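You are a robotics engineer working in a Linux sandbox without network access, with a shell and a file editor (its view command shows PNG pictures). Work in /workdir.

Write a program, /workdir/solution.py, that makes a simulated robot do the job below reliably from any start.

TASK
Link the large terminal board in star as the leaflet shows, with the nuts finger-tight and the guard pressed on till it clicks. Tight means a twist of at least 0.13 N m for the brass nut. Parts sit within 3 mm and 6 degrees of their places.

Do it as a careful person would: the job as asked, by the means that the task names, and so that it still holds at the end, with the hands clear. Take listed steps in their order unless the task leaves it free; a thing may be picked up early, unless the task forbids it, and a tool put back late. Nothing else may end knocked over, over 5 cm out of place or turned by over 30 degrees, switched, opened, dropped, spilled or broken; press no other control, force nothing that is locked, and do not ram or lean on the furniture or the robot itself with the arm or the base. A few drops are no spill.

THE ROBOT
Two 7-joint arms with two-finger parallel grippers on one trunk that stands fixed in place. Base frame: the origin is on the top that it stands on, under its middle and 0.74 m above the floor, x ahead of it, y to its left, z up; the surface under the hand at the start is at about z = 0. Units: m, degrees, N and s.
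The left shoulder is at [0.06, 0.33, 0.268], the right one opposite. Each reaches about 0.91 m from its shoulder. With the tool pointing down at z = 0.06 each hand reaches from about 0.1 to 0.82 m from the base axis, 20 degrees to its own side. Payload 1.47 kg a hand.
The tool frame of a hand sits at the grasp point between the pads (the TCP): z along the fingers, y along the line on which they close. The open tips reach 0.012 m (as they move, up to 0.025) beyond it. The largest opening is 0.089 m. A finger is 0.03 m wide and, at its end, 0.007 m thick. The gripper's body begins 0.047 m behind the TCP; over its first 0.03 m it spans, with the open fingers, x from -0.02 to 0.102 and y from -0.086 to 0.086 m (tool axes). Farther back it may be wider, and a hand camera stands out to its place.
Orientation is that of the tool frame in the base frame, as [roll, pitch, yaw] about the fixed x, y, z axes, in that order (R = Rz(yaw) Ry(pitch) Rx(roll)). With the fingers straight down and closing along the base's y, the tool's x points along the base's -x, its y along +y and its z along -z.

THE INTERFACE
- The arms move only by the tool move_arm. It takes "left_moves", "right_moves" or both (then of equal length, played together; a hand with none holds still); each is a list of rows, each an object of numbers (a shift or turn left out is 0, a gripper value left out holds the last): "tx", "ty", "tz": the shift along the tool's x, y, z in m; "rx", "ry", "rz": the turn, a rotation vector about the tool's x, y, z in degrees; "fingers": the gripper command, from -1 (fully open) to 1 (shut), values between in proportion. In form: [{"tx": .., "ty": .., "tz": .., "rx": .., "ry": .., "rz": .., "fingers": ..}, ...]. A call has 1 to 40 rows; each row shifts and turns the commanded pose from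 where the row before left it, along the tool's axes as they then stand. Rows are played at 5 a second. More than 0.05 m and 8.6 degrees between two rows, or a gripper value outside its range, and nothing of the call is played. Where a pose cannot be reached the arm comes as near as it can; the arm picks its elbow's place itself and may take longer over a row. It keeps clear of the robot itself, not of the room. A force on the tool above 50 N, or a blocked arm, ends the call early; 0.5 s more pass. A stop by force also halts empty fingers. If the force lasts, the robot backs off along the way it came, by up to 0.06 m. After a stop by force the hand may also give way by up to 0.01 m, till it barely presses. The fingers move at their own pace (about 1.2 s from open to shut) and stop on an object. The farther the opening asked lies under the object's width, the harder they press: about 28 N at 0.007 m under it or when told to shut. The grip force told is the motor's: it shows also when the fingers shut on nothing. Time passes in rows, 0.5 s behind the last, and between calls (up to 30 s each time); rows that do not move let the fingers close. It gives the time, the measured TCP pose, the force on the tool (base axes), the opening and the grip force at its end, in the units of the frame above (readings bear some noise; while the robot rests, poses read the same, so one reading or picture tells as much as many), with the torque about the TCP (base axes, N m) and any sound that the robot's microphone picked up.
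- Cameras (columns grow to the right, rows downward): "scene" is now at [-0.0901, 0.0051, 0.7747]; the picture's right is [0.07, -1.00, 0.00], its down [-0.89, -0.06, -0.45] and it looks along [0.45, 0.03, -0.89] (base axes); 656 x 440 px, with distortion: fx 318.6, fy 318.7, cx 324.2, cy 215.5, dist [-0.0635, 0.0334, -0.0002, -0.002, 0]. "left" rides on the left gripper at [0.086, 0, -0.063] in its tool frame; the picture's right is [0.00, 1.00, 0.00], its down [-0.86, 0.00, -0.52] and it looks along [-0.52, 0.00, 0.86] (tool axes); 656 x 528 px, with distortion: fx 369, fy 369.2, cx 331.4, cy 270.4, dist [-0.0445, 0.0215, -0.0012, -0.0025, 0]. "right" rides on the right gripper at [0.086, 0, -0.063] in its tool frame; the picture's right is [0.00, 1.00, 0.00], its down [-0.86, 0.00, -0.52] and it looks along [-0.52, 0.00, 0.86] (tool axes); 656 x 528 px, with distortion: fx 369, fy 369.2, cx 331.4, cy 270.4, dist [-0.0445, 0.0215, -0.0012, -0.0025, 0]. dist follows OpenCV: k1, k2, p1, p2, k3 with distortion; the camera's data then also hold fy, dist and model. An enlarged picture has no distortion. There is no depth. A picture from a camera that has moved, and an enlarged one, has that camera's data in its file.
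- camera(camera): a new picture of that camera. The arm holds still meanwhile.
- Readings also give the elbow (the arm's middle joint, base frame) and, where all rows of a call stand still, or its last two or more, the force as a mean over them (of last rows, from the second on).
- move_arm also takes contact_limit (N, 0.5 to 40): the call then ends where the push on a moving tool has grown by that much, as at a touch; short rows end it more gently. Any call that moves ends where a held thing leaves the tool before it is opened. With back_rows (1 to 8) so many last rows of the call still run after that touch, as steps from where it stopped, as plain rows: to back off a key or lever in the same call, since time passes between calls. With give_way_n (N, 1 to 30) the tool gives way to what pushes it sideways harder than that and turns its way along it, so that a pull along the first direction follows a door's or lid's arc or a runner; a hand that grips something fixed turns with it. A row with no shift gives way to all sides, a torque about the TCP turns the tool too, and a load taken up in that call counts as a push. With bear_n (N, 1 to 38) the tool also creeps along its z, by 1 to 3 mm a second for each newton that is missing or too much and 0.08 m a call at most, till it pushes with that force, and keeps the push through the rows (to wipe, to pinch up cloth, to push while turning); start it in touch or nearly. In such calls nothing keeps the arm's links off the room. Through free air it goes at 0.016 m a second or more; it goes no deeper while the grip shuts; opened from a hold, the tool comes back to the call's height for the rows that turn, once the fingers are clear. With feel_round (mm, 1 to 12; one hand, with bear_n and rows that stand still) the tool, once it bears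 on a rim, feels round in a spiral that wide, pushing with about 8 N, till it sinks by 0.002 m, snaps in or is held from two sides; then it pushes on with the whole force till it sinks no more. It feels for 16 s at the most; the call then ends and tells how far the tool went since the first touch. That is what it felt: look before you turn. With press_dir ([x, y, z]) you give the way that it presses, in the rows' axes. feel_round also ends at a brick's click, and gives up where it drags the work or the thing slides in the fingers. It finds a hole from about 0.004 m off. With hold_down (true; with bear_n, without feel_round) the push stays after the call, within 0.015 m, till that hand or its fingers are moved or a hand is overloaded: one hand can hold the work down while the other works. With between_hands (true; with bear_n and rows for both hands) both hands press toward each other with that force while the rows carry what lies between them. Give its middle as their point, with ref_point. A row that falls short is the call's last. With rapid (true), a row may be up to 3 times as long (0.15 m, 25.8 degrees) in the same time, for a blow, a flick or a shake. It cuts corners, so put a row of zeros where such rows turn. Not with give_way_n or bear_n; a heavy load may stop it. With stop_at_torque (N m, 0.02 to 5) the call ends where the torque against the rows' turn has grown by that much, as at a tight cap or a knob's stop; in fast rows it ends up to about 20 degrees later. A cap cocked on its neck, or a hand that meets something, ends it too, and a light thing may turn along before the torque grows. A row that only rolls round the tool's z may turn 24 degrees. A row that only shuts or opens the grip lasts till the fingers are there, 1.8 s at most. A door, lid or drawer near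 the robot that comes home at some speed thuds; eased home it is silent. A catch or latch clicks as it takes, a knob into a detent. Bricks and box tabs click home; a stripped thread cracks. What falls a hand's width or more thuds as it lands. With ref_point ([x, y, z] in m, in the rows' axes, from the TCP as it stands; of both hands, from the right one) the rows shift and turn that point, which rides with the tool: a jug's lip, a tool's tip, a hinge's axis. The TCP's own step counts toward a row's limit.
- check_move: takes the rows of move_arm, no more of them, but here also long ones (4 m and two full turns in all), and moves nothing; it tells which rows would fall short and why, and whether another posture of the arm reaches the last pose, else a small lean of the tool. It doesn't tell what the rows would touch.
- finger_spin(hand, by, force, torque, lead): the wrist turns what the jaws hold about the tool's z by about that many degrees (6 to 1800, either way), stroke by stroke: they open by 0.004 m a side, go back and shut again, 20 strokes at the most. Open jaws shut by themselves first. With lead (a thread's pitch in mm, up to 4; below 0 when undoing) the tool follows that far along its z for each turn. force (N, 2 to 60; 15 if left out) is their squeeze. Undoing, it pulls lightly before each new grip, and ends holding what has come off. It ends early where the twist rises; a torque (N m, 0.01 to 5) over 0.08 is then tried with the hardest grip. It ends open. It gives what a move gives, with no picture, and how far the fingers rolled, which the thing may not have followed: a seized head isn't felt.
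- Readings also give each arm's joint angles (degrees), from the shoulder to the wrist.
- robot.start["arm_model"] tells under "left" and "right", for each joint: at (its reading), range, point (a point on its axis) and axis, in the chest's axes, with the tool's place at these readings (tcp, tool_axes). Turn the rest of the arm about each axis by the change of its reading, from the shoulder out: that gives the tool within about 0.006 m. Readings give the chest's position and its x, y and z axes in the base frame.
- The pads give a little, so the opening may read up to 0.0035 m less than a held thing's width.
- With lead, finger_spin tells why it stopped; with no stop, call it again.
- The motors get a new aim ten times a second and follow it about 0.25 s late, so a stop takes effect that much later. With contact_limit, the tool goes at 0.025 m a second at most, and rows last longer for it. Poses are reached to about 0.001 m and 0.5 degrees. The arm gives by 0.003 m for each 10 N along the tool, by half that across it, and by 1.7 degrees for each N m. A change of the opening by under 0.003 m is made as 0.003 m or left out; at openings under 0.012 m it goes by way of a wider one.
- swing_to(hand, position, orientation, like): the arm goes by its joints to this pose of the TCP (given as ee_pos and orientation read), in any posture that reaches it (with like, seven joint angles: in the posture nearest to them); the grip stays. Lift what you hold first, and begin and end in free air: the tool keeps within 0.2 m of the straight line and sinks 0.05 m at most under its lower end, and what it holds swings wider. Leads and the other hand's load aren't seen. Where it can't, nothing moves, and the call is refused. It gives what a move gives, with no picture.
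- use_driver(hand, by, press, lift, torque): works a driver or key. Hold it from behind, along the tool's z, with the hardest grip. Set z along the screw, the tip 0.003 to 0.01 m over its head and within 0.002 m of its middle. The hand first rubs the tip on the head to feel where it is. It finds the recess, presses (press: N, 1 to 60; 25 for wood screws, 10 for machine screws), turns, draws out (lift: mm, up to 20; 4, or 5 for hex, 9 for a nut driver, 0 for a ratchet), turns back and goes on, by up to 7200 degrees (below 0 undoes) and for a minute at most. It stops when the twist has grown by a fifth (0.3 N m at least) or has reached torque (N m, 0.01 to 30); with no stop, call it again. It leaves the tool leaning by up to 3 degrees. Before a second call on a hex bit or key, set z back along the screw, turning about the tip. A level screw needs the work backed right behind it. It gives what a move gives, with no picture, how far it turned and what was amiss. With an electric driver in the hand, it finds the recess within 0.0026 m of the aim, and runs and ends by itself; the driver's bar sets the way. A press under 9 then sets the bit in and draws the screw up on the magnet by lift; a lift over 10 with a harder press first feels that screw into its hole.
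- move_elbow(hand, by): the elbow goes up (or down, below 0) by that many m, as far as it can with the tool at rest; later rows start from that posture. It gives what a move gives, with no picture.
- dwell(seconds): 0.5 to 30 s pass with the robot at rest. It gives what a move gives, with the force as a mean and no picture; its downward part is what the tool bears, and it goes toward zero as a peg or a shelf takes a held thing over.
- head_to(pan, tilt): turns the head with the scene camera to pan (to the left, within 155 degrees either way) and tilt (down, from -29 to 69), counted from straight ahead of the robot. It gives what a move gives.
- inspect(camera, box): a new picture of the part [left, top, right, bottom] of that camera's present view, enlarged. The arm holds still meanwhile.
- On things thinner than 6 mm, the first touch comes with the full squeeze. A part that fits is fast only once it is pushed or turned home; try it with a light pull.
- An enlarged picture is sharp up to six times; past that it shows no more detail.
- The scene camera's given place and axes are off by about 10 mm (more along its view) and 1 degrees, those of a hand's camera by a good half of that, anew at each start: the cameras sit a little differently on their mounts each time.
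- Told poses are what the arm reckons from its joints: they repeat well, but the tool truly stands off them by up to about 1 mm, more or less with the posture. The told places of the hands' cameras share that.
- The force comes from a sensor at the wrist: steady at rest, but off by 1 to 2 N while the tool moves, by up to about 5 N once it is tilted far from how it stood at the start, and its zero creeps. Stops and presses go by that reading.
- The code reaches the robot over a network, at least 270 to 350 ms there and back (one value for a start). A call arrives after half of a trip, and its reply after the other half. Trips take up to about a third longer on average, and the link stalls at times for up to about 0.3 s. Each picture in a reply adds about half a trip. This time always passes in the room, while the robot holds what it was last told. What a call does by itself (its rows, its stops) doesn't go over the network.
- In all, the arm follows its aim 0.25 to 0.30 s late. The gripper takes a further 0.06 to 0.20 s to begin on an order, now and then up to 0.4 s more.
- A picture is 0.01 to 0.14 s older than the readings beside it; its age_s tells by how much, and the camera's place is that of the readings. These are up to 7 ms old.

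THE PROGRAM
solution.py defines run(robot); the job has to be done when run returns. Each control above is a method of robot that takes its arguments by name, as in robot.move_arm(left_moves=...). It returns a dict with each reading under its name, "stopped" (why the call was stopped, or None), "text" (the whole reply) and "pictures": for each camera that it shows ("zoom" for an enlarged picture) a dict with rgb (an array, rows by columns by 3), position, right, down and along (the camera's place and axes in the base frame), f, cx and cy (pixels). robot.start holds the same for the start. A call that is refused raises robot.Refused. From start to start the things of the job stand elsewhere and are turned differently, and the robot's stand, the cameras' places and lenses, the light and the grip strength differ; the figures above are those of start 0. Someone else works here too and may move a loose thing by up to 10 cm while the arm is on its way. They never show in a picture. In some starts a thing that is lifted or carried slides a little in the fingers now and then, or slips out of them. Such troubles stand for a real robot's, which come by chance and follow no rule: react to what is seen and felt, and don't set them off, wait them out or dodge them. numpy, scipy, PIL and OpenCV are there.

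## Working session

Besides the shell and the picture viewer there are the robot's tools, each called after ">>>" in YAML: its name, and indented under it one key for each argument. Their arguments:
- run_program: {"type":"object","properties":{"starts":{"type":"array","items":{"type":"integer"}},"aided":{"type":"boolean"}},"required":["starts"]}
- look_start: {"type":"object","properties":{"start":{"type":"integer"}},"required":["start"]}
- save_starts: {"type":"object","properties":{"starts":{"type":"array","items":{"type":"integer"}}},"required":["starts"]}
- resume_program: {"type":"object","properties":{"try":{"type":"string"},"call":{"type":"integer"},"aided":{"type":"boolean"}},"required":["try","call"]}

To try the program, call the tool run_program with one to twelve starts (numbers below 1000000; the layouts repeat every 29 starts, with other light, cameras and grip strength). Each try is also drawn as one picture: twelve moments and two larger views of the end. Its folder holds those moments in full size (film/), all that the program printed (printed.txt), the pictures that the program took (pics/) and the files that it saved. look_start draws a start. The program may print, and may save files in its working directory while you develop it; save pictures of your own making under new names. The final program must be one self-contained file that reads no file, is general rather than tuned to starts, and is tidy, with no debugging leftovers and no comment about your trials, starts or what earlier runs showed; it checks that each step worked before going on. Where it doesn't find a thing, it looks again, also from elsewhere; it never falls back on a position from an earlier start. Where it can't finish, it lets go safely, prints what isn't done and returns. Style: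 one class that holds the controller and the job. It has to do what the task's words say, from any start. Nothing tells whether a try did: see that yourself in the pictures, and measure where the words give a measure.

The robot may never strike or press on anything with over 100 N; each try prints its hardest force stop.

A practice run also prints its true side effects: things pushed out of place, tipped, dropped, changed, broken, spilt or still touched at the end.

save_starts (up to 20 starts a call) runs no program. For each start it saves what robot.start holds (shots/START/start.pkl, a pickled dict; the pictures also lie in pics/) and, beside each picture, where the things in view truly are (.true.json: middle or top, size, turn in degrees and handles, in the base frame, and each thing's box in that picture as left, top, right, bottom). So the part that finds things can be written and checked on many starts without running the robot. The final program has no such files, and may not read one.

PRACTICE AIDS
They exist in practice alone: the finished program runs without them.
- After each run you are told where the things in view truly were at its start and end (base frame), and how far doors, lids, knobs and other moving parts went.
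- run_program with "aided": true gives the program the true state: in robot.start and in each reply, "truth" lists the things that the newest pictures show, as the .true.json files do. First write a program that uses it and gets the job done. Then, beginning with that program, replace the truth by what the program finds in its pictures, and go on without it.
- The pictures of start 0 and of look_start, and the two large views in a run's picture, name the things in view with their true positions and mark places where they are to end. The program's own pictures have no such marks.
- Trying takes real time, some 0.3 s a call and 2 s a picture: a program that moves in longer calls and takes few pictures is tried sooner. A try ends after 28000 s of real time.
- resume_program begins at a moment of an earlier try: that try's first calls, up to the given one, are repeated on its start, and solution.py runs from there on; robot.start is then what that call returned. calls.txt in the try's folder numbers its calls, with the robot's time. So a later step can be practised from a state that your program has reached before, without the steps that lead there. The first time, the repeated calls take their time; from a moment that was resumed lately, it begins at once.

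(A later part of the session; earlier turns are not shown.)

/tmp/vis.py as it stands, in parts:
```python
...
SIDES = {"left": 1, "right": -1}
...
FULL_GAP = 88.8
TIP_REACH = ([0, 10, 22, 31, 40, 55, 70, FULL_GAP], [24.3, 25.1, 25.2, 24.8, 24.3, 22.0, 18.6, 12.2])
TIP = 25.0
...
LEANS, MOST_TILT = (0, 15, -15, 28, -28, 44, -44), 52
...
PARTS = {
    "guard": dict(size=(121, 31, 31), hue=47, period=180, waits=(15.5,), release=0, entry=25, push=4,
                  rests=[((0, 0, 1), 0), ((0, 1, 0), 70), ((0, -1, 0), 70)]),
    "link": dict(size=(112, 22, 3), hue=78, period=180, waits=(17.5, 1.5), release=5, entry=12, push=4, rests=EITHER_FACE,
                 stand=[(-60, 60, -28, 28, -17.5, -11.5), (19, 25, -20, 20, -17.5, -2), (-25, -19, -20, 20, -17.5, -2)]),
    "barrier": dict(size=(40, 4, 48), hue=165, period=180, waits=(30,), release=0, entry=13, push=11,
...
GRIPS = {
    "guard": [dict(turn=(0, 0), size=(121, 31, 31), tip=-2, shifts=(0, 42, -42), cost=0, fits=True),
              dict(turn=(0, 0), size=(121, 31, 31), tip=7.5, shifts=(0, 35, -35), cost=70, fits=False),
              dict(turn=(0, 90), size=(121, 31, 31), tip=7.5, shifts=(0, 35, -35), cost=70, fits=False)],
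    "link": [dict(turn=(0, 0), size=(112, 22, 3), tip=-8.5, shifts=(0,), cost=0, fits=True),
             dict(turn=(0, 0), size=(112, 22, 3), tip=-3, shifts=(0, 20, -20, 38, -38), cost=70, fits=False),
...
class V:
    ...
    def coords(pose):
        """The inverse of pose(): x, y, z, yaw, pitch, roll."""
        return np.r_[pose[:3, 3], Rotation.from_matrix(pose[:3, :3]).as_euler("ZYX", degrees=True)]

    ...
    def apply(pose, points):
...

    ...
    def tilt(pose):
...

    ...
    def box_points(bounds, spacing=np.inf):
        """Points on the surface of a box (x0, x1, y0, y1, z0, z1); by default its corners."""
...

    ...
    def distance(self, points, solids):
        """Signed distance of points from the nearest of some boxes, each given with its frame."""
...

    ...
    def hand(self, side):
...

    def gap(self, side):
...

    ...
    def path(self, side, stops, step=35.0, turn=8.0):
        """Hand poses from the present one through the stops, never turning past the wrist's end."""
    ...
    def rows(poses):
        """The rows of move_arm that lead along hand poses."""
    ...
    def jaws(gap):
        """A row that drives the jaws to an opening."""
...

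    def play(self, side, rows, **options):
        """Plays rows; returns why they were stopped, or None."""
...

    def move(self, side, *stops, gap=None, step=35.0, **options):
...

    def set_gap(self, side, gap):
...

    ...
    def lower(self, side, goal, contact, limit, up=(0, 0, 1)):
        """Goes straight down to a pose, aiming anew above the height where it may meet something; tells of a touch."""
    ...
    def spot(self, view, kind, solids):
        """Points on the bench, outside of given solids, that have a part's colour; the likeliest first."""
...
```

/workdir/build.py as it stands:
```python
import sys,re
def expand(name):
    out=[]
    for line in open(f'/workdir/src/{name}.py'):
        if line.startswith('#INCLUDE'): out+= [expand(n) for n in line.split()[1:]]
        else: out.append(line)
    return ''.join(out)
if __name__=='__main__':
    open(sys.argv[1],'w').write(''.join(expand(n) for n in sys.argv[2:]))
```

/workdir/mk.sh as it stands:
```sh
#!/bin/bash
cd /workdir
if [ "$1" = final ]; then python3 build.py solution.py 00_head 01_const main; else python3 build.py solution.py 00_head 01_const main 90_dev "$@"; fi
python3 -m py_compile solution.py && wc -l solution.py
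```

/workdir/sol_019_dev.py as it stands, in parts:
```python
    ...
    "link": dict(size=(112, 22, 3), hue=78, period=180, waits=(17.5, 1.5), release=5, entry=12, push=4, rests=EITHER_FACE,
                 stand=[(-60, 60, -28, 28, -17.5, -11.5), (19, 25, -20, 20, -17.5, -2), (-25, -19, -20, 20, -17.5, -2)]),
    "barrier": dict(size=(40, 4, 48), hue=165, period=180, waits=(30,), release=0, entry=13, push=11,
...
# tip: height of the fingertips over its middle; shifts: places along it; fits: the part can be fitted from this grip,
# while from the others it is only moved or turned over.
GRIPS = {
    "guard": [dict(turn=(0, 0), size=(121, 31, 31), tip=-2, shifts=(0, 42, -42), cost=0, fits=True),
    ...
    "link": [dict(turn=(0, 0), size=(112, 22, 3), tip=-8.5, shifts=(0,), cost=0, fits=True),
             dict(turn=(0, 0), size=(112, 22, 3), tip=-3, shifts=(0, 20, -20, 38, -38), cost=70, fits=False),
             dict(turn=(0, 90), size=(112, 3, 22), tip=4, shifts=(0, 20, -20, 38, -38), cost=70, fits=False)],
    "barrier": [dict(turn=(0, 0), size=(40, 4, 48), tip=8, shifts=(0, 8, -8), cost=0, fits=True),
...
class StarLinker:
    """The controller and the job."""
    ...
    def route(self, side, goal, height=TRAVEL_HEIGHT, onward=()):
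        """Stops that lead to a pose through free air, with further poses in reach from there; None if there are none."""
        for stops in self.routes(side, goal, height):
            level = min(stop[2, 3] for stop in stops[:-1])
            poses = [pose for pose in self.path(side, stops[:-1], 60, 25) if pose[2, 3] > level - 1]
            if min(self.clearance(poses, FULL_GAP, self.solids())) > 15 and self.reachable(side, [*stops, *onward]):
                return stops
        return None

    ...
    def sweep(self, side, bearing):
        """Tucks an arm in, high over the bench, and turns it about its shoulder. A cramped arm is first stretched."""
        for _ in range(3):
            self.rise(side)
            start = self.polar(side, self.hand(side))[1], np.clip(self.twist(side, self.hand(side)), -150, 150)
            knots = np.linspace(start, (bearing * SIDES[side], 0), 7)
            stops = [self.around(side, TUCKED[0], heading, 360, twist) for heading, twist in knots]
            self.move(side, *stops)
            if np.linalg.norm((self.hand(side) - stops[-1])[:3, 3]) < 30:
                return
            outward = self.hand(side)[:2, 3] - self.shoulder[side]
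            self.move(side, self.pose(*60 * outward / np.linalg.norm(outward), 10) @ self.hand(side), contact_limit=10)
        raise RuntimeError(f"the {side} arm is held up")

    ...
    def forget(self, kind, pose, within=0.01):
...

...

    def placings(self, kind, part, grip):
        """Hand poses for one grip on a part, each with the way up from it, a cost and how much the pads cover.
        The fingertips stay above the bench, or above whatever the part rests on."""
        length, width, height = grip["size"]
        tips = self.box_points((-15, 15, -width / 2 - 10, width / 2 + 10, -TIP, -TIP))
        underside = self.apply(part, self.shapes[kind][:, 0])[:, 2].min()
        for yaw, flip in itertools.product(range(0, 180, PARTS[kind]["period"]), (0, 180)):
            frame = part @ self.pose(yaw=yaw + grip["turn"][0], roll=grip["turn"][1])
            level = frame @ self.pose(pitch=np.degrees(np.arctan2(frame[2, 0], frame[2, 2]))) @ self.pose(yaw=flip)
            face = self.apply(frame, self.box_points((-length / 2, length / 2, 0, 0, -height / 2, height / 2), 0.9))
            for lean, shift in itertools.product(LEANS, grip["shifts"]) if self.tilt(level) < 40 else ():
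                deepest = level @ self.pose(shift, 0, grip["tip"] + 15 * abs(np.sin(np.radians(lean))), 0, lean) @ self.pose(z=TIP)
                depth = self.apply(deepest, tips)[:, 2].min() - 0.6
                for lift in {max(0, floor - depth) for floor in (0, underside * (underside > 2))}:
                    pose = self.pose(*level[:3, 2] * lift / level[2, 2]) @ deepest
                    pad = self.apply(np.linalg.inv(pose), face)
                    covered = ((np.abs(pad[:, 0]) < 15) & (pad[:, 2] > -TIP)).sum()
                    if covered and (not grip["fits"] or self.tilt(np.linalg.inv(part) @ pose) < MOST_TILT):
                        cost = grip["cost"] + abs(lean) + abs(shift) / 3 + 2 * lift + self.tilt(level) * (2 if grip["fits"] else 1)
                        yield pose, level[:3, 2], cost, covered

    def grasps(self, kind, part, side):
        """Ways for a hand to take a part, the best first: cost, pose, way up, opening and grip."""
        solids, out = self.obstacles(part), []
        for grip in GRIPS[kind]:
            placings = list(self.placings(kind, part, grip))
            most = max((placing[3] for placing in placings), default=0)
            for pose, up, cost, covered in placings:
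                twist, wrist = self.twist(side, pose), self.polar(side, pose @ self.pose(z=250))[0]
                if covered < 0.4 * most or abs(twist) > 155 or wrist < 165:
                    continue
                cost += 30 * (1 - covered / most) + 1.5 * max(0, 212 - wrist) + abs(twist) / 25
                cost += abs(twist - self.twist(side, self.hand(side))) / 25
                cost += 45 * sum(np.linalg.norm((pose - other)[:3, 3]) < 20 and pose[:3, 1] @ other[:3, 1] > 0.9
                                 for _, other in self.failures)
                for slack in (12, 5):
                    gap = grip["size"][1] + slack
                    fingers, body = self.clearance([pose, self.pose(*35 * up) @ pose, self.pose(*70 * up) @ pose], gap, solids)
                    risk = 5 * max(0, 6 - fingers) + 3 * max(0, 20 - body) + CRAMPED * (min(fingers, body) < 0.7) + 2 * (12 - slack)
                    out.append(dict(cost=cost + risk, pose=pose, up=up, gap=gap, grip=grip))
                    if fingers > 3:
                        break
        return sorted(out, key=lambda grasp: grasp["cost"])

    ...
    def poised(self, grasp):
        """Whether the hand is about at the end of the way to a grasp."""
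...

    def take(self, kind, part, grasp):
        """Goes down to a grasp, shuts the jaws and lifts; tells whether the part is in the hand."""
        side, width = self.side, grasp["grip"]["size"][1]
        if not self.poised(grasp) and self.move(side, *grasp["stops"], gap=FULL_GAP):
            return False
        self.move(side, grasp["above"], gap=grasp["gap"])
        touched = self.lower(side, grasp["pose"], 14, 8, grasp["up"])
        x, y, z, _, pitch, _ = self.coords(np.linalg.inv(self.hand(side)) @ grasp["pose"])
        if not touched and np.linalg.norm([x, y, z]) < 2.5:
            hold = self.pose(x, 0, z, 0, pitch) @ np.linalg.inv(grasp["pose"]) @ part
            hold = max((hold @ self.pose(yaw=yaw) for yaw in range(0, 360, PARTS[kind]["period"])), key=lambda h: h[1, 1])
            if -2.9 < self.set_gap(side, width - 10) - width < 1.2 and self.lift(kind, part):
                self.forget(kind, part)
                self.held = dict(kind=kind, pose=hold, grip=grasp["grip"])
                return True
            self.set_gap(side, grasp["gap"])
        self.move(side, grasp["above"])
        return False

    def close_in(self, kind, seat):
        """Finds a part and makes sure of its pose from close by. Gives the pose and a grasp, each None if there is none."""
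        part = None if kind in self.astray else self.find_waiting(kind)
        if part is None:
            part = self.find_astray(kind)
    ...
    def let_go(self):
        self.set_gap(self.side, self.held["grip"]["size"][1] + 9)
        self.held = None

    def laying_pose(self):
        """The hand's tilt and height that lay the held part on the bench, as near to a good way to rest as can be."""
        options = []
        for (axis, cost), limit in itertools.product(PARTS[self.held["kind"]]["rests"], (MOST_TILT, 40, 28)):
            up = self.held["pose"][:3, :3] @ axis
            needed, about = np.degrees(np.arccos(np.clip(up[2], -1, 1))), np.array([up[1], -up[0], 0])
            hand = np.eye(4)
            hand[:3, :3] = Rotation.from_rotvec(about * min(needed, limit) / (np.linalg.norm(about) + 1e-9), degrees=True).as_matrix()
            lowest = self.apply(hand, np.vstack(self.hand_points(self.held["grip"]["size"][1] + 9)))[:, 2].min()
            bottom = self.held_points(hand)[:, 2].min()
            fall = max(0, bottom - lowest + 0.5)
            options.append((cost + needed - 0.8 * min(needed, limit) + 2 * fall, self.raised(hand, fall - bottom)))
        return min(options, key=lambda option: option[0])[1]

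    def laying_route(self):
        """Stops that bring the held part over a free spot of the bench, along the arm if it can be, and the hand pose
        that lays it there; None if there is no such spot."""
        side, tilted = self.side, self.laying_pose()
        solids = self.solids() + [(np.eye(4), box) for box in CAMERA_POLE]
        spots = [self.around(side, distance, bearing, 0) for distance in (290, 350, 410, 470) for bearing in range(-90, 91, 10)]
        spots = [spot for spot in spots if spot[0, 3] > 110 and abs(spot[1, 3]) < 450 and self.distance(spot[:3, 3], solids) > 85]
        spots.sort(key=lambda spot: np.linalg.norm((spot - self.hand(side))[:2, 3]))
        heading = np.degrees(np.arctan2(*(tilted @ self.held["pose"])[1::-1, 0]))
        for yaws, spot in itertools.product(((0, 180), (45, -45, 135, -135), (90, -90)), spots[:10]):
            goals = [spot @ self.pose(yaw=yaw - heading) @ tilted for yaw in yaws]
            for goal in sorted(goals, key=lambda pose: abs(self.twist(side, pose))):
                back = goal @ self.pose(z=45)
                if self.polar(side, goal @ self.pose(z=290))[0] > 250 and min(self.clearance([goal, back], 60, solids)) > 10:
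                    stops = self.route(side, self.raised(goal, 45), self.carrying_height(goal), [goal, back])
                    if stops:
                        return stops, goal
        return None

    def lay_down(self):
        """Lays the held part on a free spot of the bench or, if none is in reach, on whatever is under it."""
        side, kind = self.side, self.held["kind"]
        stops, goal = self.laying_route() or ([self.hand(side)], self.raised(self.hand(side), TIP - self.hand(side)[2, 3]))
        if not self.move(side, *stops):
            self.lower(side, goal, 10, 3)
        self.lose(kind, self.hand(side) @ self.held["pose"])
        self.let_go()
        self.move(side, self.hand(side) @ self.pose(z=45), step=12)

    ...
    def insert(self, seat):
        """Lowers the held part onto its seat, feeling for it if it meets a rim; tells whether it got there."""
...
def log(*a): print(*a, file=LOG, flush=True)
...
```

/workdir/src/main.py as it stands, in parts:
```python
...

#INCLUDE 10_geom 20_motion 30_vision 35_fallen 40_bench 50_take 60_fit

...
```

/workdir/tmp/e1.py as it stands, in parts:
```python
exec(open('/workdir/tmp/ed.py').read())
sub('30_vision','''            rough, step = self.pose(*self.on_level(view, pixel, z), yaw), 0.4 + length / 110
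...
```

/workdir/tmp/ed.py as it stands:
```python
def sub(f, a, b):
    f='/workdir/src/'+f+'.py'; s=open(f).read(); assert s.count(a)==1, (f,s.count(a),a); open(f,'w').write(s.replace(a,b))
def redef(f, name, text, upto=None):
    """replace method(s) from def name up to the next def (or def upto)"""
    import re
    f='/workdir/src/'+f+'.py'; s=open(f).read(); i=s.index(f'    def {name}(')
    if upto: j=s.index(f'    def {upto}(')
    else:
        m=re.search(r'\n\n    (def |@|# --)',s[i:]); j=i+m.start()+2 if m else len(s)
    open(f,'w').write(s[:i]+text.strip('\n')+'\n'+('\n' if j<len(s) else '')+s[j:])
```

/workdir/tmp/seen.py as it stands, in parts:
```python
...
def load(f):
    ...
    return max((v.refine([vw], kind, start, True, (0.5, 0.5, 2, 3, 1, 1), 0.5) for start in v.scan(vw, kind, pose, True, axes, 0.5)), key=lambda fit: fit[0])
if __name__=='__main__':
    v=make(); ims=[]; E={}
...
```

```bash
cd /workdir && cat > tmp/e2.py <<'EOF'
exec(open('/workdir/tmp/ed.py').read())
sub('01_const','''stand=[(-60, 60, -28, 28, -17.5, -11.5), (19, 25, -20, 20, -17.5, -2), (-25, -19, -20, 20, -17.5, -2)]),''','''stand=[(-61, 61, -30, 30, -17.5, -11.5), (19, 25, -26, 26, -17.5, -2), (-25, -19, -26, 26, -17.5, -2)]),''')
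sub('01_const','''             dict(turn=(0, 0), size=(112, 22, 3), tip=-3, shifts=(0, 20, -20, 38, -38), cost=70, fits=False),
             dict(turn=(0, 90), size=(112, 3, 22), tip=4, shifts=(0, 20, -20, 38, -38), cost=70, fits=False)],''','''             dict(turn=(0, 0), size=(112, 22, 3), tip=-3, shifts=ALONG_LINK, cost=70, fits=False),
             dict(turn=(0, 90), size=(112, 3, 22), tip=4, shifts=ALONG_LINK, cost=70, fits=False),
             *[dict(turn=(0, roll), size=(112, 3, 18), spare=15, tip=tip, shifts=ALONG_LINK, cost=110 + 3 * tip, fits=False)
               for roll in (45, -45) for tip in (-2, 4)]],''')
sub('01_const','''# while from the others it is only moved or turned over.
''','''# while from the others it is only moved or turned over; spare: further opening for a leaning part that the jaws right.
ALONG_LINK = (0, 22, -22, 34, -34, 46, -46)
''')
redef('50_take','placings','''
    def placings(self, kind, part, grip):
        """Hand poses for one grip on a part, each with the way up from it, a cost, how much the pads cover, and
        whether the fingertips are held back by the bench, or by whatever else the part rests on."""
        length, width, height = grip["size"]
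        reach = np.interp(width, *TIP_REACH)
        tips = self.box_points((-15, 15, -width / 2 - 10, width / 2 + 10, -reach, -reach))
        underside = self.apply(part, self.shapes[kind][:, 0])[:, 2].min()
        snap, steepest = (14, 14) if "spare" in grip else (2.5, 40)
        for yaw, flip in itertools.product(range(0, 180, PARTS[kind]["period"]), (0, 180)):
            frame = part @ self.pose(yaw=yaw + grip["turn"][0], roll=grip["turn"][1])
            level = frame @ self.pose(pitch=np.degrees(np.arctan2(frame[2, 0], frame[2, 2]))) @ self.pose(yaw=flip)
            if self.tilt(level) < snap:
                level = self.pose(*self.coords(level)[:4])
            along = frame[:3, 0] @ level[:3, :3]
            slope = along[2] / along[0] if length > 100 and abs(along[0]) > 0.7 else 0
            face = self.apply(frame, self.box_points((-length / 2, length / 2, 0, 0, -height / 2, height / 2), 0.9))
            for lean, shift in itertools.product(LEANS, grip["shifts"]) if self.tilt(level) < steepest else ():
                tip = grip["tip"] + slope * shift + 15 * abs(np.sin(np.radians(lean)))
                deepest = level @ self.pose(shift, 0, tip, 0, lean) @ self.pose(z=TIP)
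                depth = self.apply(deepest, tips)[:, 2].min() - 0.6
                for lift in {max(0, floor - depth) for floor in (0, underside * (underside > 2))}:
                    pose = self.pose(*level[:3, 2] * lift / level[2, 2]) @ deepest
                    pad = self.apply(np.linalg.inv(pose), face)
                    covered = ((np.abs(pad[:, 0]) < 15) & (pad[:, 2] > -reach)).sum()
                    if covered and (not grip["fits"] or self.tilt(np.linalg.inv(part) @ pose) < MOST_TILT):
                        cost = grip["cost"] + abs(lean) + abs(shift) / 3 + 2 * lift + self.tilt(level) * (2 if grip["fits"] else 1)
                        yield pose, level[:3, 2], cost, covered, lift > 0
''')
sub('50_take','for pose, up, cost, covered in placings:','for pose, up, cost, covered, grounded in placings:')
sub('50_take','''gap = grip["size"][1] + slack''','''gap = grip["size"][1] + grip.get("spare", 0) + slack''')
sub('50_take','''pose=pose, up=up, gap=gap, grip=grip))''','''pose=pose, up=up, grounded=grounded, gap=gap, grip=grip))''')
redef('50_take','take','''
    def take(self, kind, part, grasp):
        """Goes down to a grasp, shuts the jaws and lifts; tells whether the part is in the hand. For a thin part the
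        fingertips go on until they touch what it rests on."""
        side, grip = self.side, grasp["grip"]
        if not self.poised(grasp) and self.move(side, *grasp["stops"], gap=FULL_GAP):
            return False
        self.move(side, grasp["above"], gap=grasp["gap"])
        beyond, limit = (2.5, 4) if grasp["grounded"] else (0, 8)
        self.lower(side, self.pose(*-beyond * grasp["up"]) @ grasp["pose"], 14, limit, grasp["up"])
        x, y, z, _, pitch, _ = self.coords(np.linalg.inv(self.hand(side)) @ grasp["pose"])
        if np.linalg.norm([x, y, z]) < 2.5 + beyond / 2:
            hold = self.pose(x, 0, z, 0, pitch) @ np.linalg.inv(grasp["pose"]) @ part
            hold = max((hold @ self.pose(yaw=yaw) for yaw in range(0, 360, PARTS[kind]["period"])), key=lambda h: h[1, 1])
            excess = self.set_gap(side, grip["size"][1] - 10) - grip["size"][1]
            if -2.9 < excess < 1.2 + grip.get("spare", 0) and self.gap(side) > 1.5 and self.lift(kind, part):
                self.forget(kind, part)
                self.held = dict(kind=kind, pose=hold, grip=grip)
                return True
            self.set_gap(side, grasp["gap"])
        self.move(side, grasp["above"])
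        return False
''')
sub('50_take','''        self.set_gap(self.side, self.held["grip"]["size"][1] + 9)
        self.held = None''','''        self.set_gap(self.side, self.gap(self.side) + 9)
        self.held = None''')
sub('50_take','''            options.append((cost + needed''','''            options.append((cost + 100 * (needed > 135) + needed''')
sub('50_take','''        spots = [spot for spot in spots if spot[0, 3] > 110 and abs(spot[1, 3]) < 450 and self.distance(spot[:3, 3], solids) > 85]''',
'''        spots = [spot for spot in spots if spot[0, 3] > 130 and -60 < SIDES[side] * spot[1, 3] < 450
                 and self.distance(spot[:3, 3], solids) > 85]''')
sub('50_take','''        """Lays the held part on a free spot of the bench or, if none is in reach, on whatever is under it."""''',
'''        """Lays the held part on a free spot of the bench or, if none is in reach, on whatever is under it. A tilted hand
        draws back level at first, so that its upper finger tips the part over."""''')
sub('50_take','''        self.move(side, self.hand(side) @ self.pose(z=45), step=12)''','''        level = self.pose(*30 * self.hand(side)[:2, 2], 0.5) @ self.hand(side)
        self.move(side, level, level @ self.pose(z=45), step=8)''')
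sub('20_motion','''        """Stops that lead to a pose through free air, with further poses in reach from there; None if there are none."""
''','''        """Stops that lead to a pose through free air, with further poses in reach from there; None if there are none.
        A hand never goes round to the far side of the camera's pole."""
        if goal[0, 3] < 80 and SIDES[side] * goal[1, 3] < 0:
            return None
''')
sub('20_motion','''            self.move(side, self.pose(*60 * outward / np.linalg.norm(outward), 10) @ self.hand(side), contact_limit=10)''',
'''            shift = 50 * outward / np.linalg.norm(outward) + (40, 0)
            self.move(side, self.pose(*shift, 10) @ self.hand(side), contact_limit=10)''')
EOF
python3 tmp/e2.py && cat > src/92_drop.py <<'EOF'
import random
DROPS = {'link': 2, 'barrier': 2, 'guard': 1}
def _carry(job, seat, old=StarLinker.carry):
    kind = job.held['kind']; done = job.__dict__.setdefault('_dropped', [])
    if done.count((kind, len(job.fitted))) >= DROPS.get(kind, 0) / (2 if kind == 'barrier' else 1): return old(job, seat)
    done.append((kind, len(job.fitted))); rnd = random.Random(int(job.board[0, 3] * 1000) + len(done)); play = job.play
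    def dropping(side, rows, **o):
        job.play = play
        i = int(len(rows) * rnd.uniform(0.1, 0.98)); rows = rows[:i + 2]; rows[i].update(job.jaws(job.held['grip']['size'][1] + 14))
        play(side, rows); job.set_gap(side, 0); log('DROPPED', kind, i)
        return 'dropped'
    job.play = dropping
    r = old(job, seat); job.play = play
    return r
StarLinker.carry = _carry
def _fit2(job, kind, place, old=StarLinker.fit):
    if kind not in DROPS: job.fitted.append((kind, place)); return
    job._studies = 0
    try: old(job, kind, place)
    except RuntimeError as e:
        print('FAILED', kind, e); log('< FAILED', kind, e); job.astray.pop(kind, None); job.held = None; job.fitted.append((kind, place))
StarLinker.fit = _fit2
def _study(job, kind, point, old=StarLinker.study):
    job._studies += 1
    if job._studies > 8: raise RuntimeError('dev: search cut short')
    return old(job, kind, point)
StarLinker.study = _study
EOF
./mk.sh 91_quick 92_drop && cat > tmp/plan.py <<'EOF'
import sys,numpy as np,time
sys.path.insert(0,'/workdir'); import build
np.set_printoptions(precision=1,suppress=True,linewidth=200)
src=build.expand('00_head')+build.expand('01_const')+build.expand('main'); exec(compile(src,'/tmp/full.py','exec')); open('/tmp/full.py','w').write(src)
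import pickle,glob
class R: pass
r=R(); r.start=pickle.load(open(sorted(glob.glob('/workdir/shots/*/start.pkl'))[0],'rb'))
def job(bx,by):
    j=StarLinker(r); j.board=j.pose(bx,by); j.side='left'
    j.stands=[('link',j.pose(bx-20,by+210,17.5))]+[('barrier',j.pose(bx-65,by-y,30)) for y in (202,258)]
    return j
def show(j,kind,part,side='left',n=3):
    t=time.time(); j.side=side
    for g in j.grasps(kind,part,side)[:n]: print('  ',kind,'%.0f'%g['cost'],'grip',GRIPS[kind].index(g['grip']),g['gap'],g['grounded'],j.coords(g['pose']))
    print('  (%.1fs)'%(time.time()-t))
if __name__=='__main__':
    j=job(310,0); show(j,'link',j.pose(290,210,17.5)); show(j,'link',j.pose(284,210.5,7.8,-91.3,0,0.4))
    j=job(360,-150); show(j,'link',j.pose(335.3,65.5,7.6,-80.8,0,-0.3))
    j=job(310,-50); show(j,'link',j.pose(313.4,-52.2,45,-89.9,0,-45.2)); show(j,'link',j.pose(462.8,182.3,2.1,-20.1,-.3,-1.2)); show(j,'link',j.pose(283.6,128.5,8,73.9,-5.8,1.6))
    show(j,'barrier',j.pose(242.7,-201.7,2.6,2,0.1,90.2),'right'); show(j,'barrier',j.pose(400,-301.7,2.6,2,0.1,90.2),'right')
EOF
python3 tmp/plan.py
```

```text
1507 solution.py
   link 20 grip 0 34 False [290. 210.  34.   0.   0.   0.]
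   link 21 grip 0 34 False [290. 210.  34. 180.   0.   0.]
   link 37 grip 0 34 True [290.  210.   41.8   0.    0.    0. ]
  (0.8s)
   link 122 grip 1 34 False [285.  256.5  29.8  88.7   0.    0. ]
   link 127 grip 1 34 True [285.  256.5  32.   88.7   0.    0. ]
   link 129 grip 1 34 True [283.  164.5  32.   88.7   0.    0. ]
  (1.2s)
   link 115 grip 1 34 False [327.9 110.9  29.6  99.2   0.    0. ]
   link 123 grip 1 34 True [327.9 110.9  31.8  99.2   0.    0. ]
   link 126 grip 1 34 False [327.9 110.9  29.6 -80.8   0.    0. ]
  (1.2s)
   link 322 grip 4 30 False [313.4 -52.2  74.   90.1   0.    0. ]
   link 323 grip 3 30 False [313.4 -52.2  68.   90.1   0.    0. ]
   link 325 grip 3 23 False [313.4 -52.2  68.   90.1   0.    0. ]
  (1.9s)
   link 20 grip 0 34 True [462.8 182.3  25.8 159.9   0.    0. ]
   link 82 grip 1 34 True [462.8 182.3  25.8 159.9   0.    0. ]
   link 87 grip 1 34 True [483.5 174.7  25.8 159.9   0.    0. ]
  (0.1s)
   link 115 grip 1 34 False [ 277.6  107.3   27.8 -105.9    0.     0. ]
   link 123 grip 1 34 False [277.6 107.3  27.8  74.1   0.    0. ]
   link 124 grip 1 27 False [ 277.6  107.3   27.8 -105.9    0.     0. ]
  (0.7s)
   barrier 100 grip 1 52 True [ 243.3 -219.1   28.5  -88.    44.     0. ]
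   barrier 107 grip 3 52 True [ 242.7 -201.7   24.9   92.     0.     0. ]
   barrier 108 grip 1 52 True [ 243.1 -213.1   28.5  -88.    44.     0. ]
  (0.4s)
   barrier 81 grip 1 52 True [ 400.6 -319.1   28.5  -88.    44.     0. ]
   barrier 84 grip 1 52 True [ 400.8 -325.1   28.5  -88.    44.     0. ]
   barrier 86 grip 1 52 True [ 400.4 -313.1   28.5  -88.    44.     0. ]
  (0.1s)
```

```bash
cd /workdir; cat mk.sh; wc -l src/*.py; ls runs | tail -20
```

```text
#!/bin/bash
cd /workdir
if [ "$1" = final ]; then python3 build.py solution.py 00_head 01_const main; else python3 build.py solution.py 00_head 01_const main 90_dev "$@"; fi
python3 -m py_compile solution.py && wc -l solution.py
   30 src/00_head.py
   78 src/01_const.py
   62 src/10_geom.py
  166 src/20_motion.py
  350 src/30_vision.py
   60 src/35_fallen.py
  198 src/40_bench.py
  249 src/50_take.py
  196 src/60_fit.py
   68 src/90_dev.py
    5 src/91_quick.py
   27 src/92_drop.py
    7 src/93_resume.py
    1 src/94_par.py
   73 src/exp_collect.py
   35 src/exp_drop.py
   45 src/exp_reach.py
   19 src/main.py
 1669 total
019_start118
019_start120
019_start121
019_start122
019_start123
019_start124
019_start125
019_start129
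019_start143
019_start144
020_start155
020_start156
020_start157
020_start159
020_start160
020_start161
020_start162
020_start163
020_start164
020_start165
```

```bash
cd /workdir; cat src/00_head.py src/01_const.py src/main.py
```

```text
"""Links the large terminal board in star: link, three nuts, two barriers, guard.

Lengths are in mm, angles in degrees, poses are 4 x 4 matrices in the base frame.
Hand frame: at the TCP, y along the jaws' travel, z up the fingers, the camera on the -x side.
Part frame: at the part's middle, x along it, y across the faces that are gripped, z up.
Board frame: on the bench under the block's middle, x toward the row W2 U2 V2, z up.
"""
import functools
import itertools
import re

import cv2
import numpy as np
from scipy.optimize import least_squares
from scipy.spatial import ConvexHull
from scipy.spatial.transform import Rotation

SIDES = {"left": 1, "right": -1}
TOOL_TO_HAND = np.diag([-1.0, 1.0, -1.0, 1.0])
FULL_GAP = 88.8
TIP_REACH = ([0, 10, 22, 31, 40, 55, 70, FULL_GAP], [24.3, 25.1, 25.2, 24.8, 24.3, 22.0, 18.6, 12.2])
TIP = 25.0
TRAVEL_HEIGHT, HIGH = 150, 340
LEANS, MOST_TILT = (0, 15, -15, 28, -28, 44, -44), 52
CAMERA_POLE = [(-45, 45, -45, 45, 0, 100), (-70, 72, -28, 28, 90, 125)]

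# An arm comes and goes tucked in. Postures at the side: the hand's distance from the shoulder, and the joint angles.
SIDEWAYS = 76
TUCKED = (280, [-SIDEWAYS, -38, 0, 128, 0, 90, 0])
PARKED = (410, [80, 10, -155, 110, 3, 85, -5])

# The board: where its studs and slots are, what is solid, and the marks that the cameras fix it by.
STUD_ROW, STUD_PITCH, SLOT_X, BLOCK_TOP = 22.5, 45.0, -25.0, 36.3
BOARD_SOLIDS = [(-94, 94, -125, 125, 0, 10),  # plate
                (-79, 79, -98, 98, 0, 16), (-53, 53, -70, 70, 0, BLOCK_TOP),  # floor of the box, block
                *[(x - 2, x + 2, -98, 98, 0, 38) for x in (77.5, -77.5)],  # walls
                *[(-79, 79, y - 2, y + 2, 0, 38) for y in (96, -96)],
                *[(x - 8, x + 8, y - 8, y + 8, 0, 38) for x in (72, -72) for y in (90, -90)],  # corner posts
                *[(-97, -79, y - 12, y + 12, 0, 36) for y in (41, -41)],  # glands
                *[(-12, 12, y - 15, y + 15, 0, 52) for y in (109, -109)],  # clamps
                *[(x - 7, x + 7, y - 7, y + 7, 0, 17) for x in (82, -82) for y in (112, -112)],  # bolts
                *[(-47, -3, y - 5, y + 5, 0, 49) for y in (STUD_PITCH / 2, -STUD_PITCH / 2)],  # slots
                (-33, -12, -55, 55, 0, 52), (13, 32, -55, 55, 0, 44),  # nuts that are in place
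                *[(x - 5, x + 5, y - 5, y + 5, 0, 61) for x in (STUD_ROW, -STUD_ROW) for y in (-STUD_PITCH, 0, STUD_PITCH)]]
BACK_WALL = [(440, 900, -900, 900, 0, 900), (320, 900, -900, 900, 330, 900)]
LABELS = {"W2": (46.1, 45), "U2": (46.1, 0), "V2": (46.1, -45), "U1": (-47, 45), "V1": (-47, 0), "W1": (-47, -45)}
LETTER_WIDTH = {"W": 9.44, "U": 7.22, "V": 6.67}
STROKES = {"W": [[(-4, -3.3), (-2.05, 3), (0, -3.1), (2.05, 3), (4, -3.3)]],
           "U": [[(-2.3, -3.2), (-2.3, 1), (-1.6, 2.5), (0, 2.9), (1.6, 2.5), (2.3, 1), (2.3, -3.2)]],
           "V": [[(-2.5, -3.3), (0, 3), (2.5, -3.3)]],
           "1": [[(-1.6, -2), (0.25, -3.1), (0.25, 2.7)], [(-1.6, 2.75), (2, 2.75)]],
           "2": [[(-1.8, -1.8), (-1.4, -2.7), (0, -3.1), (1.3, -2.7), (1.7, -1.55), (1.1, -0.35), (-1.4, 1.7),
                  (-1.9, 2.7), (2, 2.7)]]}
LID_HOLES = [(x, y, 38.2) for x in (72, -72) for y in (90.1, -90.1)]
MARK_PIXEL = 0.25

# The leaflet: its sheet in a frame at the middle of its foot, and its dark drawings (y, z, half sizes, darkness).
LEAFLET_LEAN = 29.0
LEAFLET_SHEET = (0, 3, -210, 210, 0, 302)
LEAFLET_INK = [(-129, 68, 67, 53, 1.0), (22, 74, 55, 30, 1.0), (150, 202, 38, 22, 1.0), (-153, 181, 48, 40, 0.6),
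               (50, 188, 38, 22, 0.4), (-54, 187, 38, 22, 0.4), (150, 53, 38, 22, 0.4), (25, 283, 170, 10, 0.5)]

# The loose parts. hue: direction of the colour; period: turn after which it looks the same; waits: heights of its
# middle; release: how far above its place it is let go, and entry: how far above that it meets the board; push: force
# to get it in; stand: the fixture that it waits in, and sunk: how deep; rests: its axes that may point up when it is
# laid down, each with a cost.
EITHER_FACE = [((0, 0, 1), 0), ((0, 0, -1), 0)]
PARTS = {
    "guard": dict(size=(121, 31, 31), hue=47, period=180, waits=(15.5,), release=0, entry=25, push=4,
                  rests=[((0, 0, 1), 0), ((0, 1, 0), 70), ((0, -1, 0), 70)]),
    "link": dict(size=(112, 22, 3), hue=78, period=180, waits=(17.5, 1.5), release=5, entry=12, push=4, rests=EITHER_FACE,
                 stand=[(-61, 61, -30, 30, -17.5, -11.5), (19, 25, -26, 26, -17.5, -2), (-25, -19, -26, 26, -17.5, -2)]),
    "barrier": dict(size=(40, 4, 48), hue=165, period=180, waits=(30,), release=0, entry=13, push=11,
                    rests=[((0, 0, 1), 0), ((0, 1, 0), -5), ((0, -1, 0), -5)],
                    stand=[(-26, 26, -8, 8, -30, -12), (-32, 32, -24, 24, -30, -24)], sunk=13),
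    "nut": dict(size=(19.6, 17, 10), hue=78, period=60, waits=(5,), release=9, entry=5, push=4, rests=EITHER_FACE),
}

# Ways to grip a part. turn: yaw and roll that bring y across the gripped faces; size: of what is gripped, so turned;
# tip: height of the fingertips over its middle; shifts: places along it; fits: the part can be fitted from this grip,
# while from the others it is only moved or turned over; spare: further opening for a leaning part that the jaws right.
ALONG_LINK = (0, 22, -22, 34, -34, 46, -46)
GRIPS = {
    "guard": [dict(turn=(0, 0), size=(121, 31, 31), tip=-2, shifts=(0, 42, -42), cost=0, fits=True),
              dict(turn=(0, 0), size=(121, 31, 31), tip=7.5, shifts=(0, 35, -35), cost=70, fits=False),
              dict(turn=(0, 90), size=(121, 31, 31), tip=7.5, shifts=(0, 35, -35), cost=70, fits=False)],
    "link": [dict(turn=(0, 0), size=(112, 22, 3), tip=-8.5, shifts=(0,), cost=0, fits=True),
             dict(turn=(0, 0), size=(112, 22, 3), tip=-3, shifts=ALONG_LINK, cost=70, fits=False),
             dict(turn=(0, 90), size=(112, 3, 22), tip=4, shifts=ALONG_LINK, cost=70, fits=False),
             *[dict(turn=(0, roll), size=(112, 3, 18), spare=15, tip=tip, shifts=ALONG_LINK, cost=110 + 3 * tip, fits=False)
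               for roll in (45, -45) for tip in (-2, 4)]],
    "barrier": [dict(turn=(0, 0), size=(40, 4, 48), tip=8, shifts=(0, 8, -8), cost=0, fits=True),
                dict(turn=(90, 0), size=(4, 40, 48), tip=-3, shifts=(0, 6, -6), cost=30, fits=True),
                dict(turn=(0, 0), size=(40, 4, 48), tip=12, shifts=(0, 12, -12), cost=90, fits=False),
                dict(turn=(90, 0), size=(4, 40, 48), tip=-3, shifts=(0, 12, -12, 24, -24), cost=90, fits=False),
                dict(turn=(0, 90), size=(40, 48, 4), tip=-3, shifts=(0, 12, -12, 24, -24), cost=90, fits=False)],
    "nut": [dict(turn=(0, 0), size=(9.8, 17, 10), tip=-3, shifts=(0, 8, -8), cost=0, fits=True),
            dict(turn=(0, 0), size=(9.8, 17, 10), tip=-3, shifts=(0, 13, -13), cost=70, fits=False),
            dict(turn=(30, 0), size=(5, 19.6, 8), tip=-6, shifts=(0, 9, -9, 12, -12), cost=75, fits=False)],
}
CRAMPED = 150  # cost from which a grasp counts as hemmed in

# The leaflet's steps: the part, and its place in the board frame (x, y, z, yaw).
STEPS = [("link", (STUD_ROW, 0, 45.5, 90)),
         *[("nut", (STUD_ROW, y, 52, 0)) for y in (STUD_PITCH, 0, -STUD_PITCH)],
         *[("barrier", (SLOT_X, y, 60, 0)) for y in (STUD_PITCH / 2, -STUD_PITCH / 2)],
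         ("guard", (STUD_ROW, 0, 51.5, 90))]
THREAD_PITCH, TIGHT = 1.5, 0.2


class StarLinker:
    """The controller and the job."""

    def __init__(self, robot):
        self.robot, self.reading, self.heard = robot, robot.start, []
        self.shoulder = {side: 1000 * np.array(robot.start["arm_model"][side]["point"][0][:2]) for side in SIDES}
        self.mount_error = {camera: np.eye(4) for camera in ("scene", *SIDES)}
        self.marks, self.shapes = self.make_marks(), self.make_shapes()
        self.side, self.board = None, None
        self.furniture, self.stands, self.loose, self.fitted = [], [], [], []
        self.astray, self.failures, self.held = {}, [], None

#INCLUDE 10_geom 20_motion 30_vision 35_fallen 40_bench 50_take 60_fit


def run(robot):
    StarLinker(robot).run()
```

```bash
cd /workdir; cat src/10_geom.py src/20_motion.py
```

```text
    # ------------------------------------------------------------------ geometry

    @staticmethod
    def pose(x=0.0, y=0.0, z=0.0, yaw=0.0, pitch=0.0, roll=0.0):
        out = np.eye(4)
        out[:3, :3] = Rotation.from_euler("ZYX", [yaw, pitch, roll], degrees=True).as_matrix()
        out[:3, 3] = x, y, z
        return out

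    @staticmethod
    def coords(pose):
        """The inverse of pose(): x, y, z, yaw, pitch, roll."""
        return np.r_[pose[:3, 3], Rotation.from_matrix(pose[:3, :3]).as_euler("ZYX", degrees=True)]

    @staticmethod
    def apply(pose, points):
        return np.asarray(points, float) @ pose[:3, :3].T + pose[:3, 3]

    @staticmethod
    def wrap(angle, period=360):
        return (angle + period / 2) % period - period / 2

    def raised(self, pose, by):
        return self.pose(z=by) @ pose

    @staticmethod
    def tilt(pose):
        return np.degrees(np.arccos(np.clip(pose[2, 2], -1, 1)))

    @staticmethod
    def box_points(bounds, spacing=np.inf):
        """Points on the surface of a box (x0, x1, y0, y1, z0, z1); by default its corners."""
        bounds = np.reshape(bounds, (3, 2))
        axes = [np.linspace(a, b, 2 + int(abs(b - a) / spacing)) for a, b in bounds]
        points = np.array(list(itertools.product(*axes)))
        return points[(points[:, :, None] == bounds).any(axis=(1, 2))]

    def box_distance(self, points, frame, bounds):
        """Signed distance of points from a box that is given in a frame."""
        local = self.apply(np.linalg.inv(frame), points)
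        out = np.maximum(np.array(bounds[0::2]) - local, local - np.array(bounds[1::2]))
        return np.linalg.norm(np.maximum(out, 0), axis=-1) + np.minimum(out.max(axis=-1), 0)

    def distance(self, points, solids):
        """Signed distance of points from the nearest of some boxes, each given with its frame."""
        return np.min([self.box_distance(points, *solid) for solid in solids], axis=0)

    @staticmethod
    def finger_boxes(gap):
        """Pad, backing and knuckle of both fingers in the hand frame."""
        tip = -np.interp(gap, *TIP_REACH)
        pieces = [(15, 0, 7, 0, 42), (9, 7, 13, 8, 44), (16, 0, 20, 41, 58), (9, 15, 35, 50, 70), (9, 15, 52, 62, 95)]
        return [(-half, half, *sorted((s * (gap / 2 + y0), s * min(gap / 2 + y1, 86))), tip + z0, tip + z1)
                for half, y0, y1, z0, z1 in pieces for s in (1, -1)]

    @functools.lru_cache(maxsize=None)
    def hand_points(self, gap):
        """Points on the fingers, and points on the gripper's body, camera and wrist."""
        body = [(-104, 22, -52, 52, 47, 77), (-104, 40, -55, 55, 77, 125), (-50, 50, -55, 55, 125, 290)]
        return (np.vstack([self.box_points(b, 9) for b in self.finger_boxes(gap)]),
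                np.vstack([self.box_points(b, 22) for b in body]))

    # -------------------------------------------------------------------- motion

    def call(self, control, **arguments):
        """Runs a control of the robot and keeps its readings."""
        self.reading = getattr(self.robot, control)(**arguments)
        self.heard += re.findall(r"heard: (.*)", self.reading["text"])
        return self.reading["stopped"]

    def hand(self, side):
        roll, pitch, yaw = self.reading[side + "_orientation"]
        return self.pose(*1000 * np.array(self.reading[side + "_ee_pos"]), yaw, pitch, roll) @ TOOL_TO_HAND

    def gap(self, side):
        return 1000 * self.reading[side + "_grip_width"]

    def force(self, side):
        return np.array(self.reading[side + "_wrist_force"])

    def polar(self, side, pose):
        """Distance and bearing of a pose from a shoulder."""
        x, y = pose[:2, 3] - self.shoulder[side]
        return np.hypot(x, y), np.degrees(np.arctan2(y, x))

    def twist(self, side, pose):
        """The wrist's roll at a hand pose, 0 with the camera facing away from the shoulder."""
        return self.wrap(self.coords(pose)[3] - self.polar(side, pose)[1] - 180)

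    def path(self, side, stops, step=35.0, turn=8.0):
        """Hand poses from the present one through the stops, never turning past the wrist's end."""
        knots = []
        for stop in [self.hand(side), *stops]:
            twist = self.twist(side, stop)
            if not knots:
                joint = SIDES[side] * self.reading[side + "_joint angles"][6]
                twist = joint + self.wrap(twist - joint)
            knot = self.coords(stop)
            knot[3] = twist + self.polar(side, stop)[1] + 180
            if knots and abs(self.wrap(knot[3] - knots[-1][3])) < 12:
                knot[3] = knots[-1][3] + self.wrap(knot[3] - knots[-1][3])
            knots.append(knot)
        poses = [self.pose(*knots[0])]
        for a, b in zip(knots, knots[1:]):
            yaw, pitch, roll = np.abs(b - a)[3:]
            count = int(np.ceil(max(np.linalg.norm((b - a)[:3]) / step, np.hypot(yaw + roll, pitch) / turn, 1e-6)))
            poses += [self.pose(*(a + (b - a) * (i + 1) / count)) for i in range(count)]
        return poses

    @staticmethod
    def rows(poses):
        """The rows of move_arm that lead along hand poses."""
        out = []
        for a, b in zip(poses, poses[1:]):
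            step = TOOL_TO_HAND @ np.linalg.inv(a) @ b @ TOOL_TO_HAND
            values = [*step[:3, 3] / 1000, *Rotation.from_matrix(step[:3, :3]).as_rotvec(degrees=True)]
            out.append(dict(zip(("tx", "ty", "tz", "rx", "ry", "rz"), map(float, values))))
        return out

    @staticmethod
    def jaws(gap):
        """A row that drives the jaws to an opening."""
        return {"fingers": float(np.clip(1 - 2 * gap / FULL_GAP, -1, 1))}

    def play(self, side, rows, **options):
        """Plays rows; returns why they were stopped, or None."""
        for first in range(0, len(rows), 40):
            stopped = self.call("move_arm", **{side + "_moves": rows[first:first + 40]}, **options)
            if stopped:
                return stopped
        return None

    def move(self, side, *stops, gap=None, step=35.0, **options):
        rows = self.rows(self.path(side, stops, step))
        if gap is not None:
            rows[0].update(self.jaws(gap))
        return self.play(side, rows, **options)

    def set_gap(self, side, gap):
        self.play(side, [self.jaws(gap)])
        return self.gap(side)

    def reachable(self, side, stops):
        rows = self.rows(self.path(side, stops, step=400.0, turn=90.0))
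        return "every row is in reach" in self.robot.check_move(**{side + "_moves": rows})["text"]

    def around(self, side, distance, bearing, z, twist=0.0):
        """An upright hand pose, given from the shoulder."""
        x, y = self.shoulder[side] + distance * np.array([np.cos(np.radians(bearing)), np.sin(np.radians(bearing))])
        return self.pose(x, y, z, bearing + 180 + twist)

    def routes(self, side, goal, height):
        """Ways from the present hand pose to another: straight over, round the shoulder, and both higher up."""
        for level, round_about in itertools.product((height, HIGH), (False, True)):
            up, over = (self.raised(p, max(0, level - p[2, 3])) for p in (self.hand(side), goal))
            a, b = (np.array([*self.polar(side, p), p[2, 3], self.twist(side, p)]) for p in (up, over))
            knots = [a + share * (b - a) for share in (0.25, 0.5, 0.75) if round_about]
            yield [up, *[self.around(side, max(knot[0], 260), *knot[1:]) for knot in knots], over, goal]

    def clearance(self, poses, gap, solids):
        """How near the fingers come to solids at hand poses, and how near the rest of the hand comes to them or the bench."""
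        fingers, body = [np.vstack([self.apply(pose, part) for pose in poses]) for part in self.hand_points(gap)]
        return self.distance(fingers, solids).min(), min(self.distance(body, solids).min(), body[:, 2].min())

    def route(self, side, goal, height=TRAVEL_HEIGHT, onward=()):
        """Stops that lead to a pose through free air, with further poses in reach from there; None if there are none.
        A hand never goes round to the far side of the camera's pole."""
        if goal[0, 3] < 80 and SIDES[side] * goal[1, 3] < 0:
            return None
        for stops in self.routes(side, goal, height):
            level = min(stop[2, 3] for stop in stops[:-1])
            poses = [pose for pose in self.path(side, stops[:-1], 60, 25) if pose[2, 3] > level - 1]
            if min(self.clearance(poses, FULL_GAP, self.solids())) > 15 and self.reachable(side, [*stops, *onward]):
                return stops
        return None

    def lower(self, side, goal, contact, limit, up=(0, 0, 1)):
        """Goes straight down to a pose, aiming anew above the height where it may meet something; tells of a touch."""
        def above(height):
            return self.pose(*np.multiply(up, height)) @ goal

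        here = (self.hand(side) - goal)[:3, 3] @ up
        return bool(self.move(side, above(here), above(min(here, contact + 6)), contact_limit=8)
                    or self.move(side, above(min(here, contact + 2)), goal, step=6, contact_limit=limit))

    def rise(self, side, height=TRAVEL_HEIGHT):
        hand = self.hand(side)
        return self.move(side, self.raised(hand, height - hand[2, 3])) if hand[2, 3] < height - 1 else None

    def swing(self, side, posture):
        """Changes the posture of an arm that is out at its side; straight, if the joints find no way."""
        distance, joints = posture
        goal = self.around(side, distance, SIDEWAYS * SIDES[side], 360)
        yaw, pitch, roll = self.coords(goal @ TOOL_TO_HAND)[3:]
        try:
            self.call("swing_to", hand=side, position=list(goal[:3, 3] / 1000), orientation=[roll, pitch, yaw], like=joints)
        except self.robot.Refused:
            self.move(side, goal)

    def sweep(self, side, bearing):
        """Tucks an arm in, high over the bench, and turns it about its shoulder. A cramped arm is first stretched."""
        for _ in range(3):
            self.rise(side)
            start = self.polar(side, self.hand(side))[1], np.clip(self.twist(side, self.hand(side)), -150, 150)
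            knots = np.linspace(start, (bearing * SIDES[side], 0), 7)
            stops = [self.around(side, TUCKED[0], heading, 360, twist) for heading, twist in knots]
            self.move(side, *stops)
            if np.linalg.norm((self.hand(side) - stops[-1])[:3, 3]) < 30:
                return
            outward = self.hand(side)[:2, 3] - self.shoulder[side]
            shift = 50 * outward / np.linalg.norm(outward) + (40, 0)
            self.move(side, self.pose(*shift, 10) @ self.hand(side), contact_limit=10)
        raise RuntimeError(f"the {side} arm is held up")

    def park(self, side):
        """Takes an arm out of the other arm's way and out of the scene camera's view."""
        self.sweep(side, SIDEWAYS)
        self.swing(side, PARKED)

    def use(self, side):
        """Leaves the bench to one arm, or with None to neither."""
        if side != self.side:
            if self.side:
                self.park(self.side)
            self.side = side
            if side:
                self.swing(side, TUCKED)
                self.sweep(side, -25)
```

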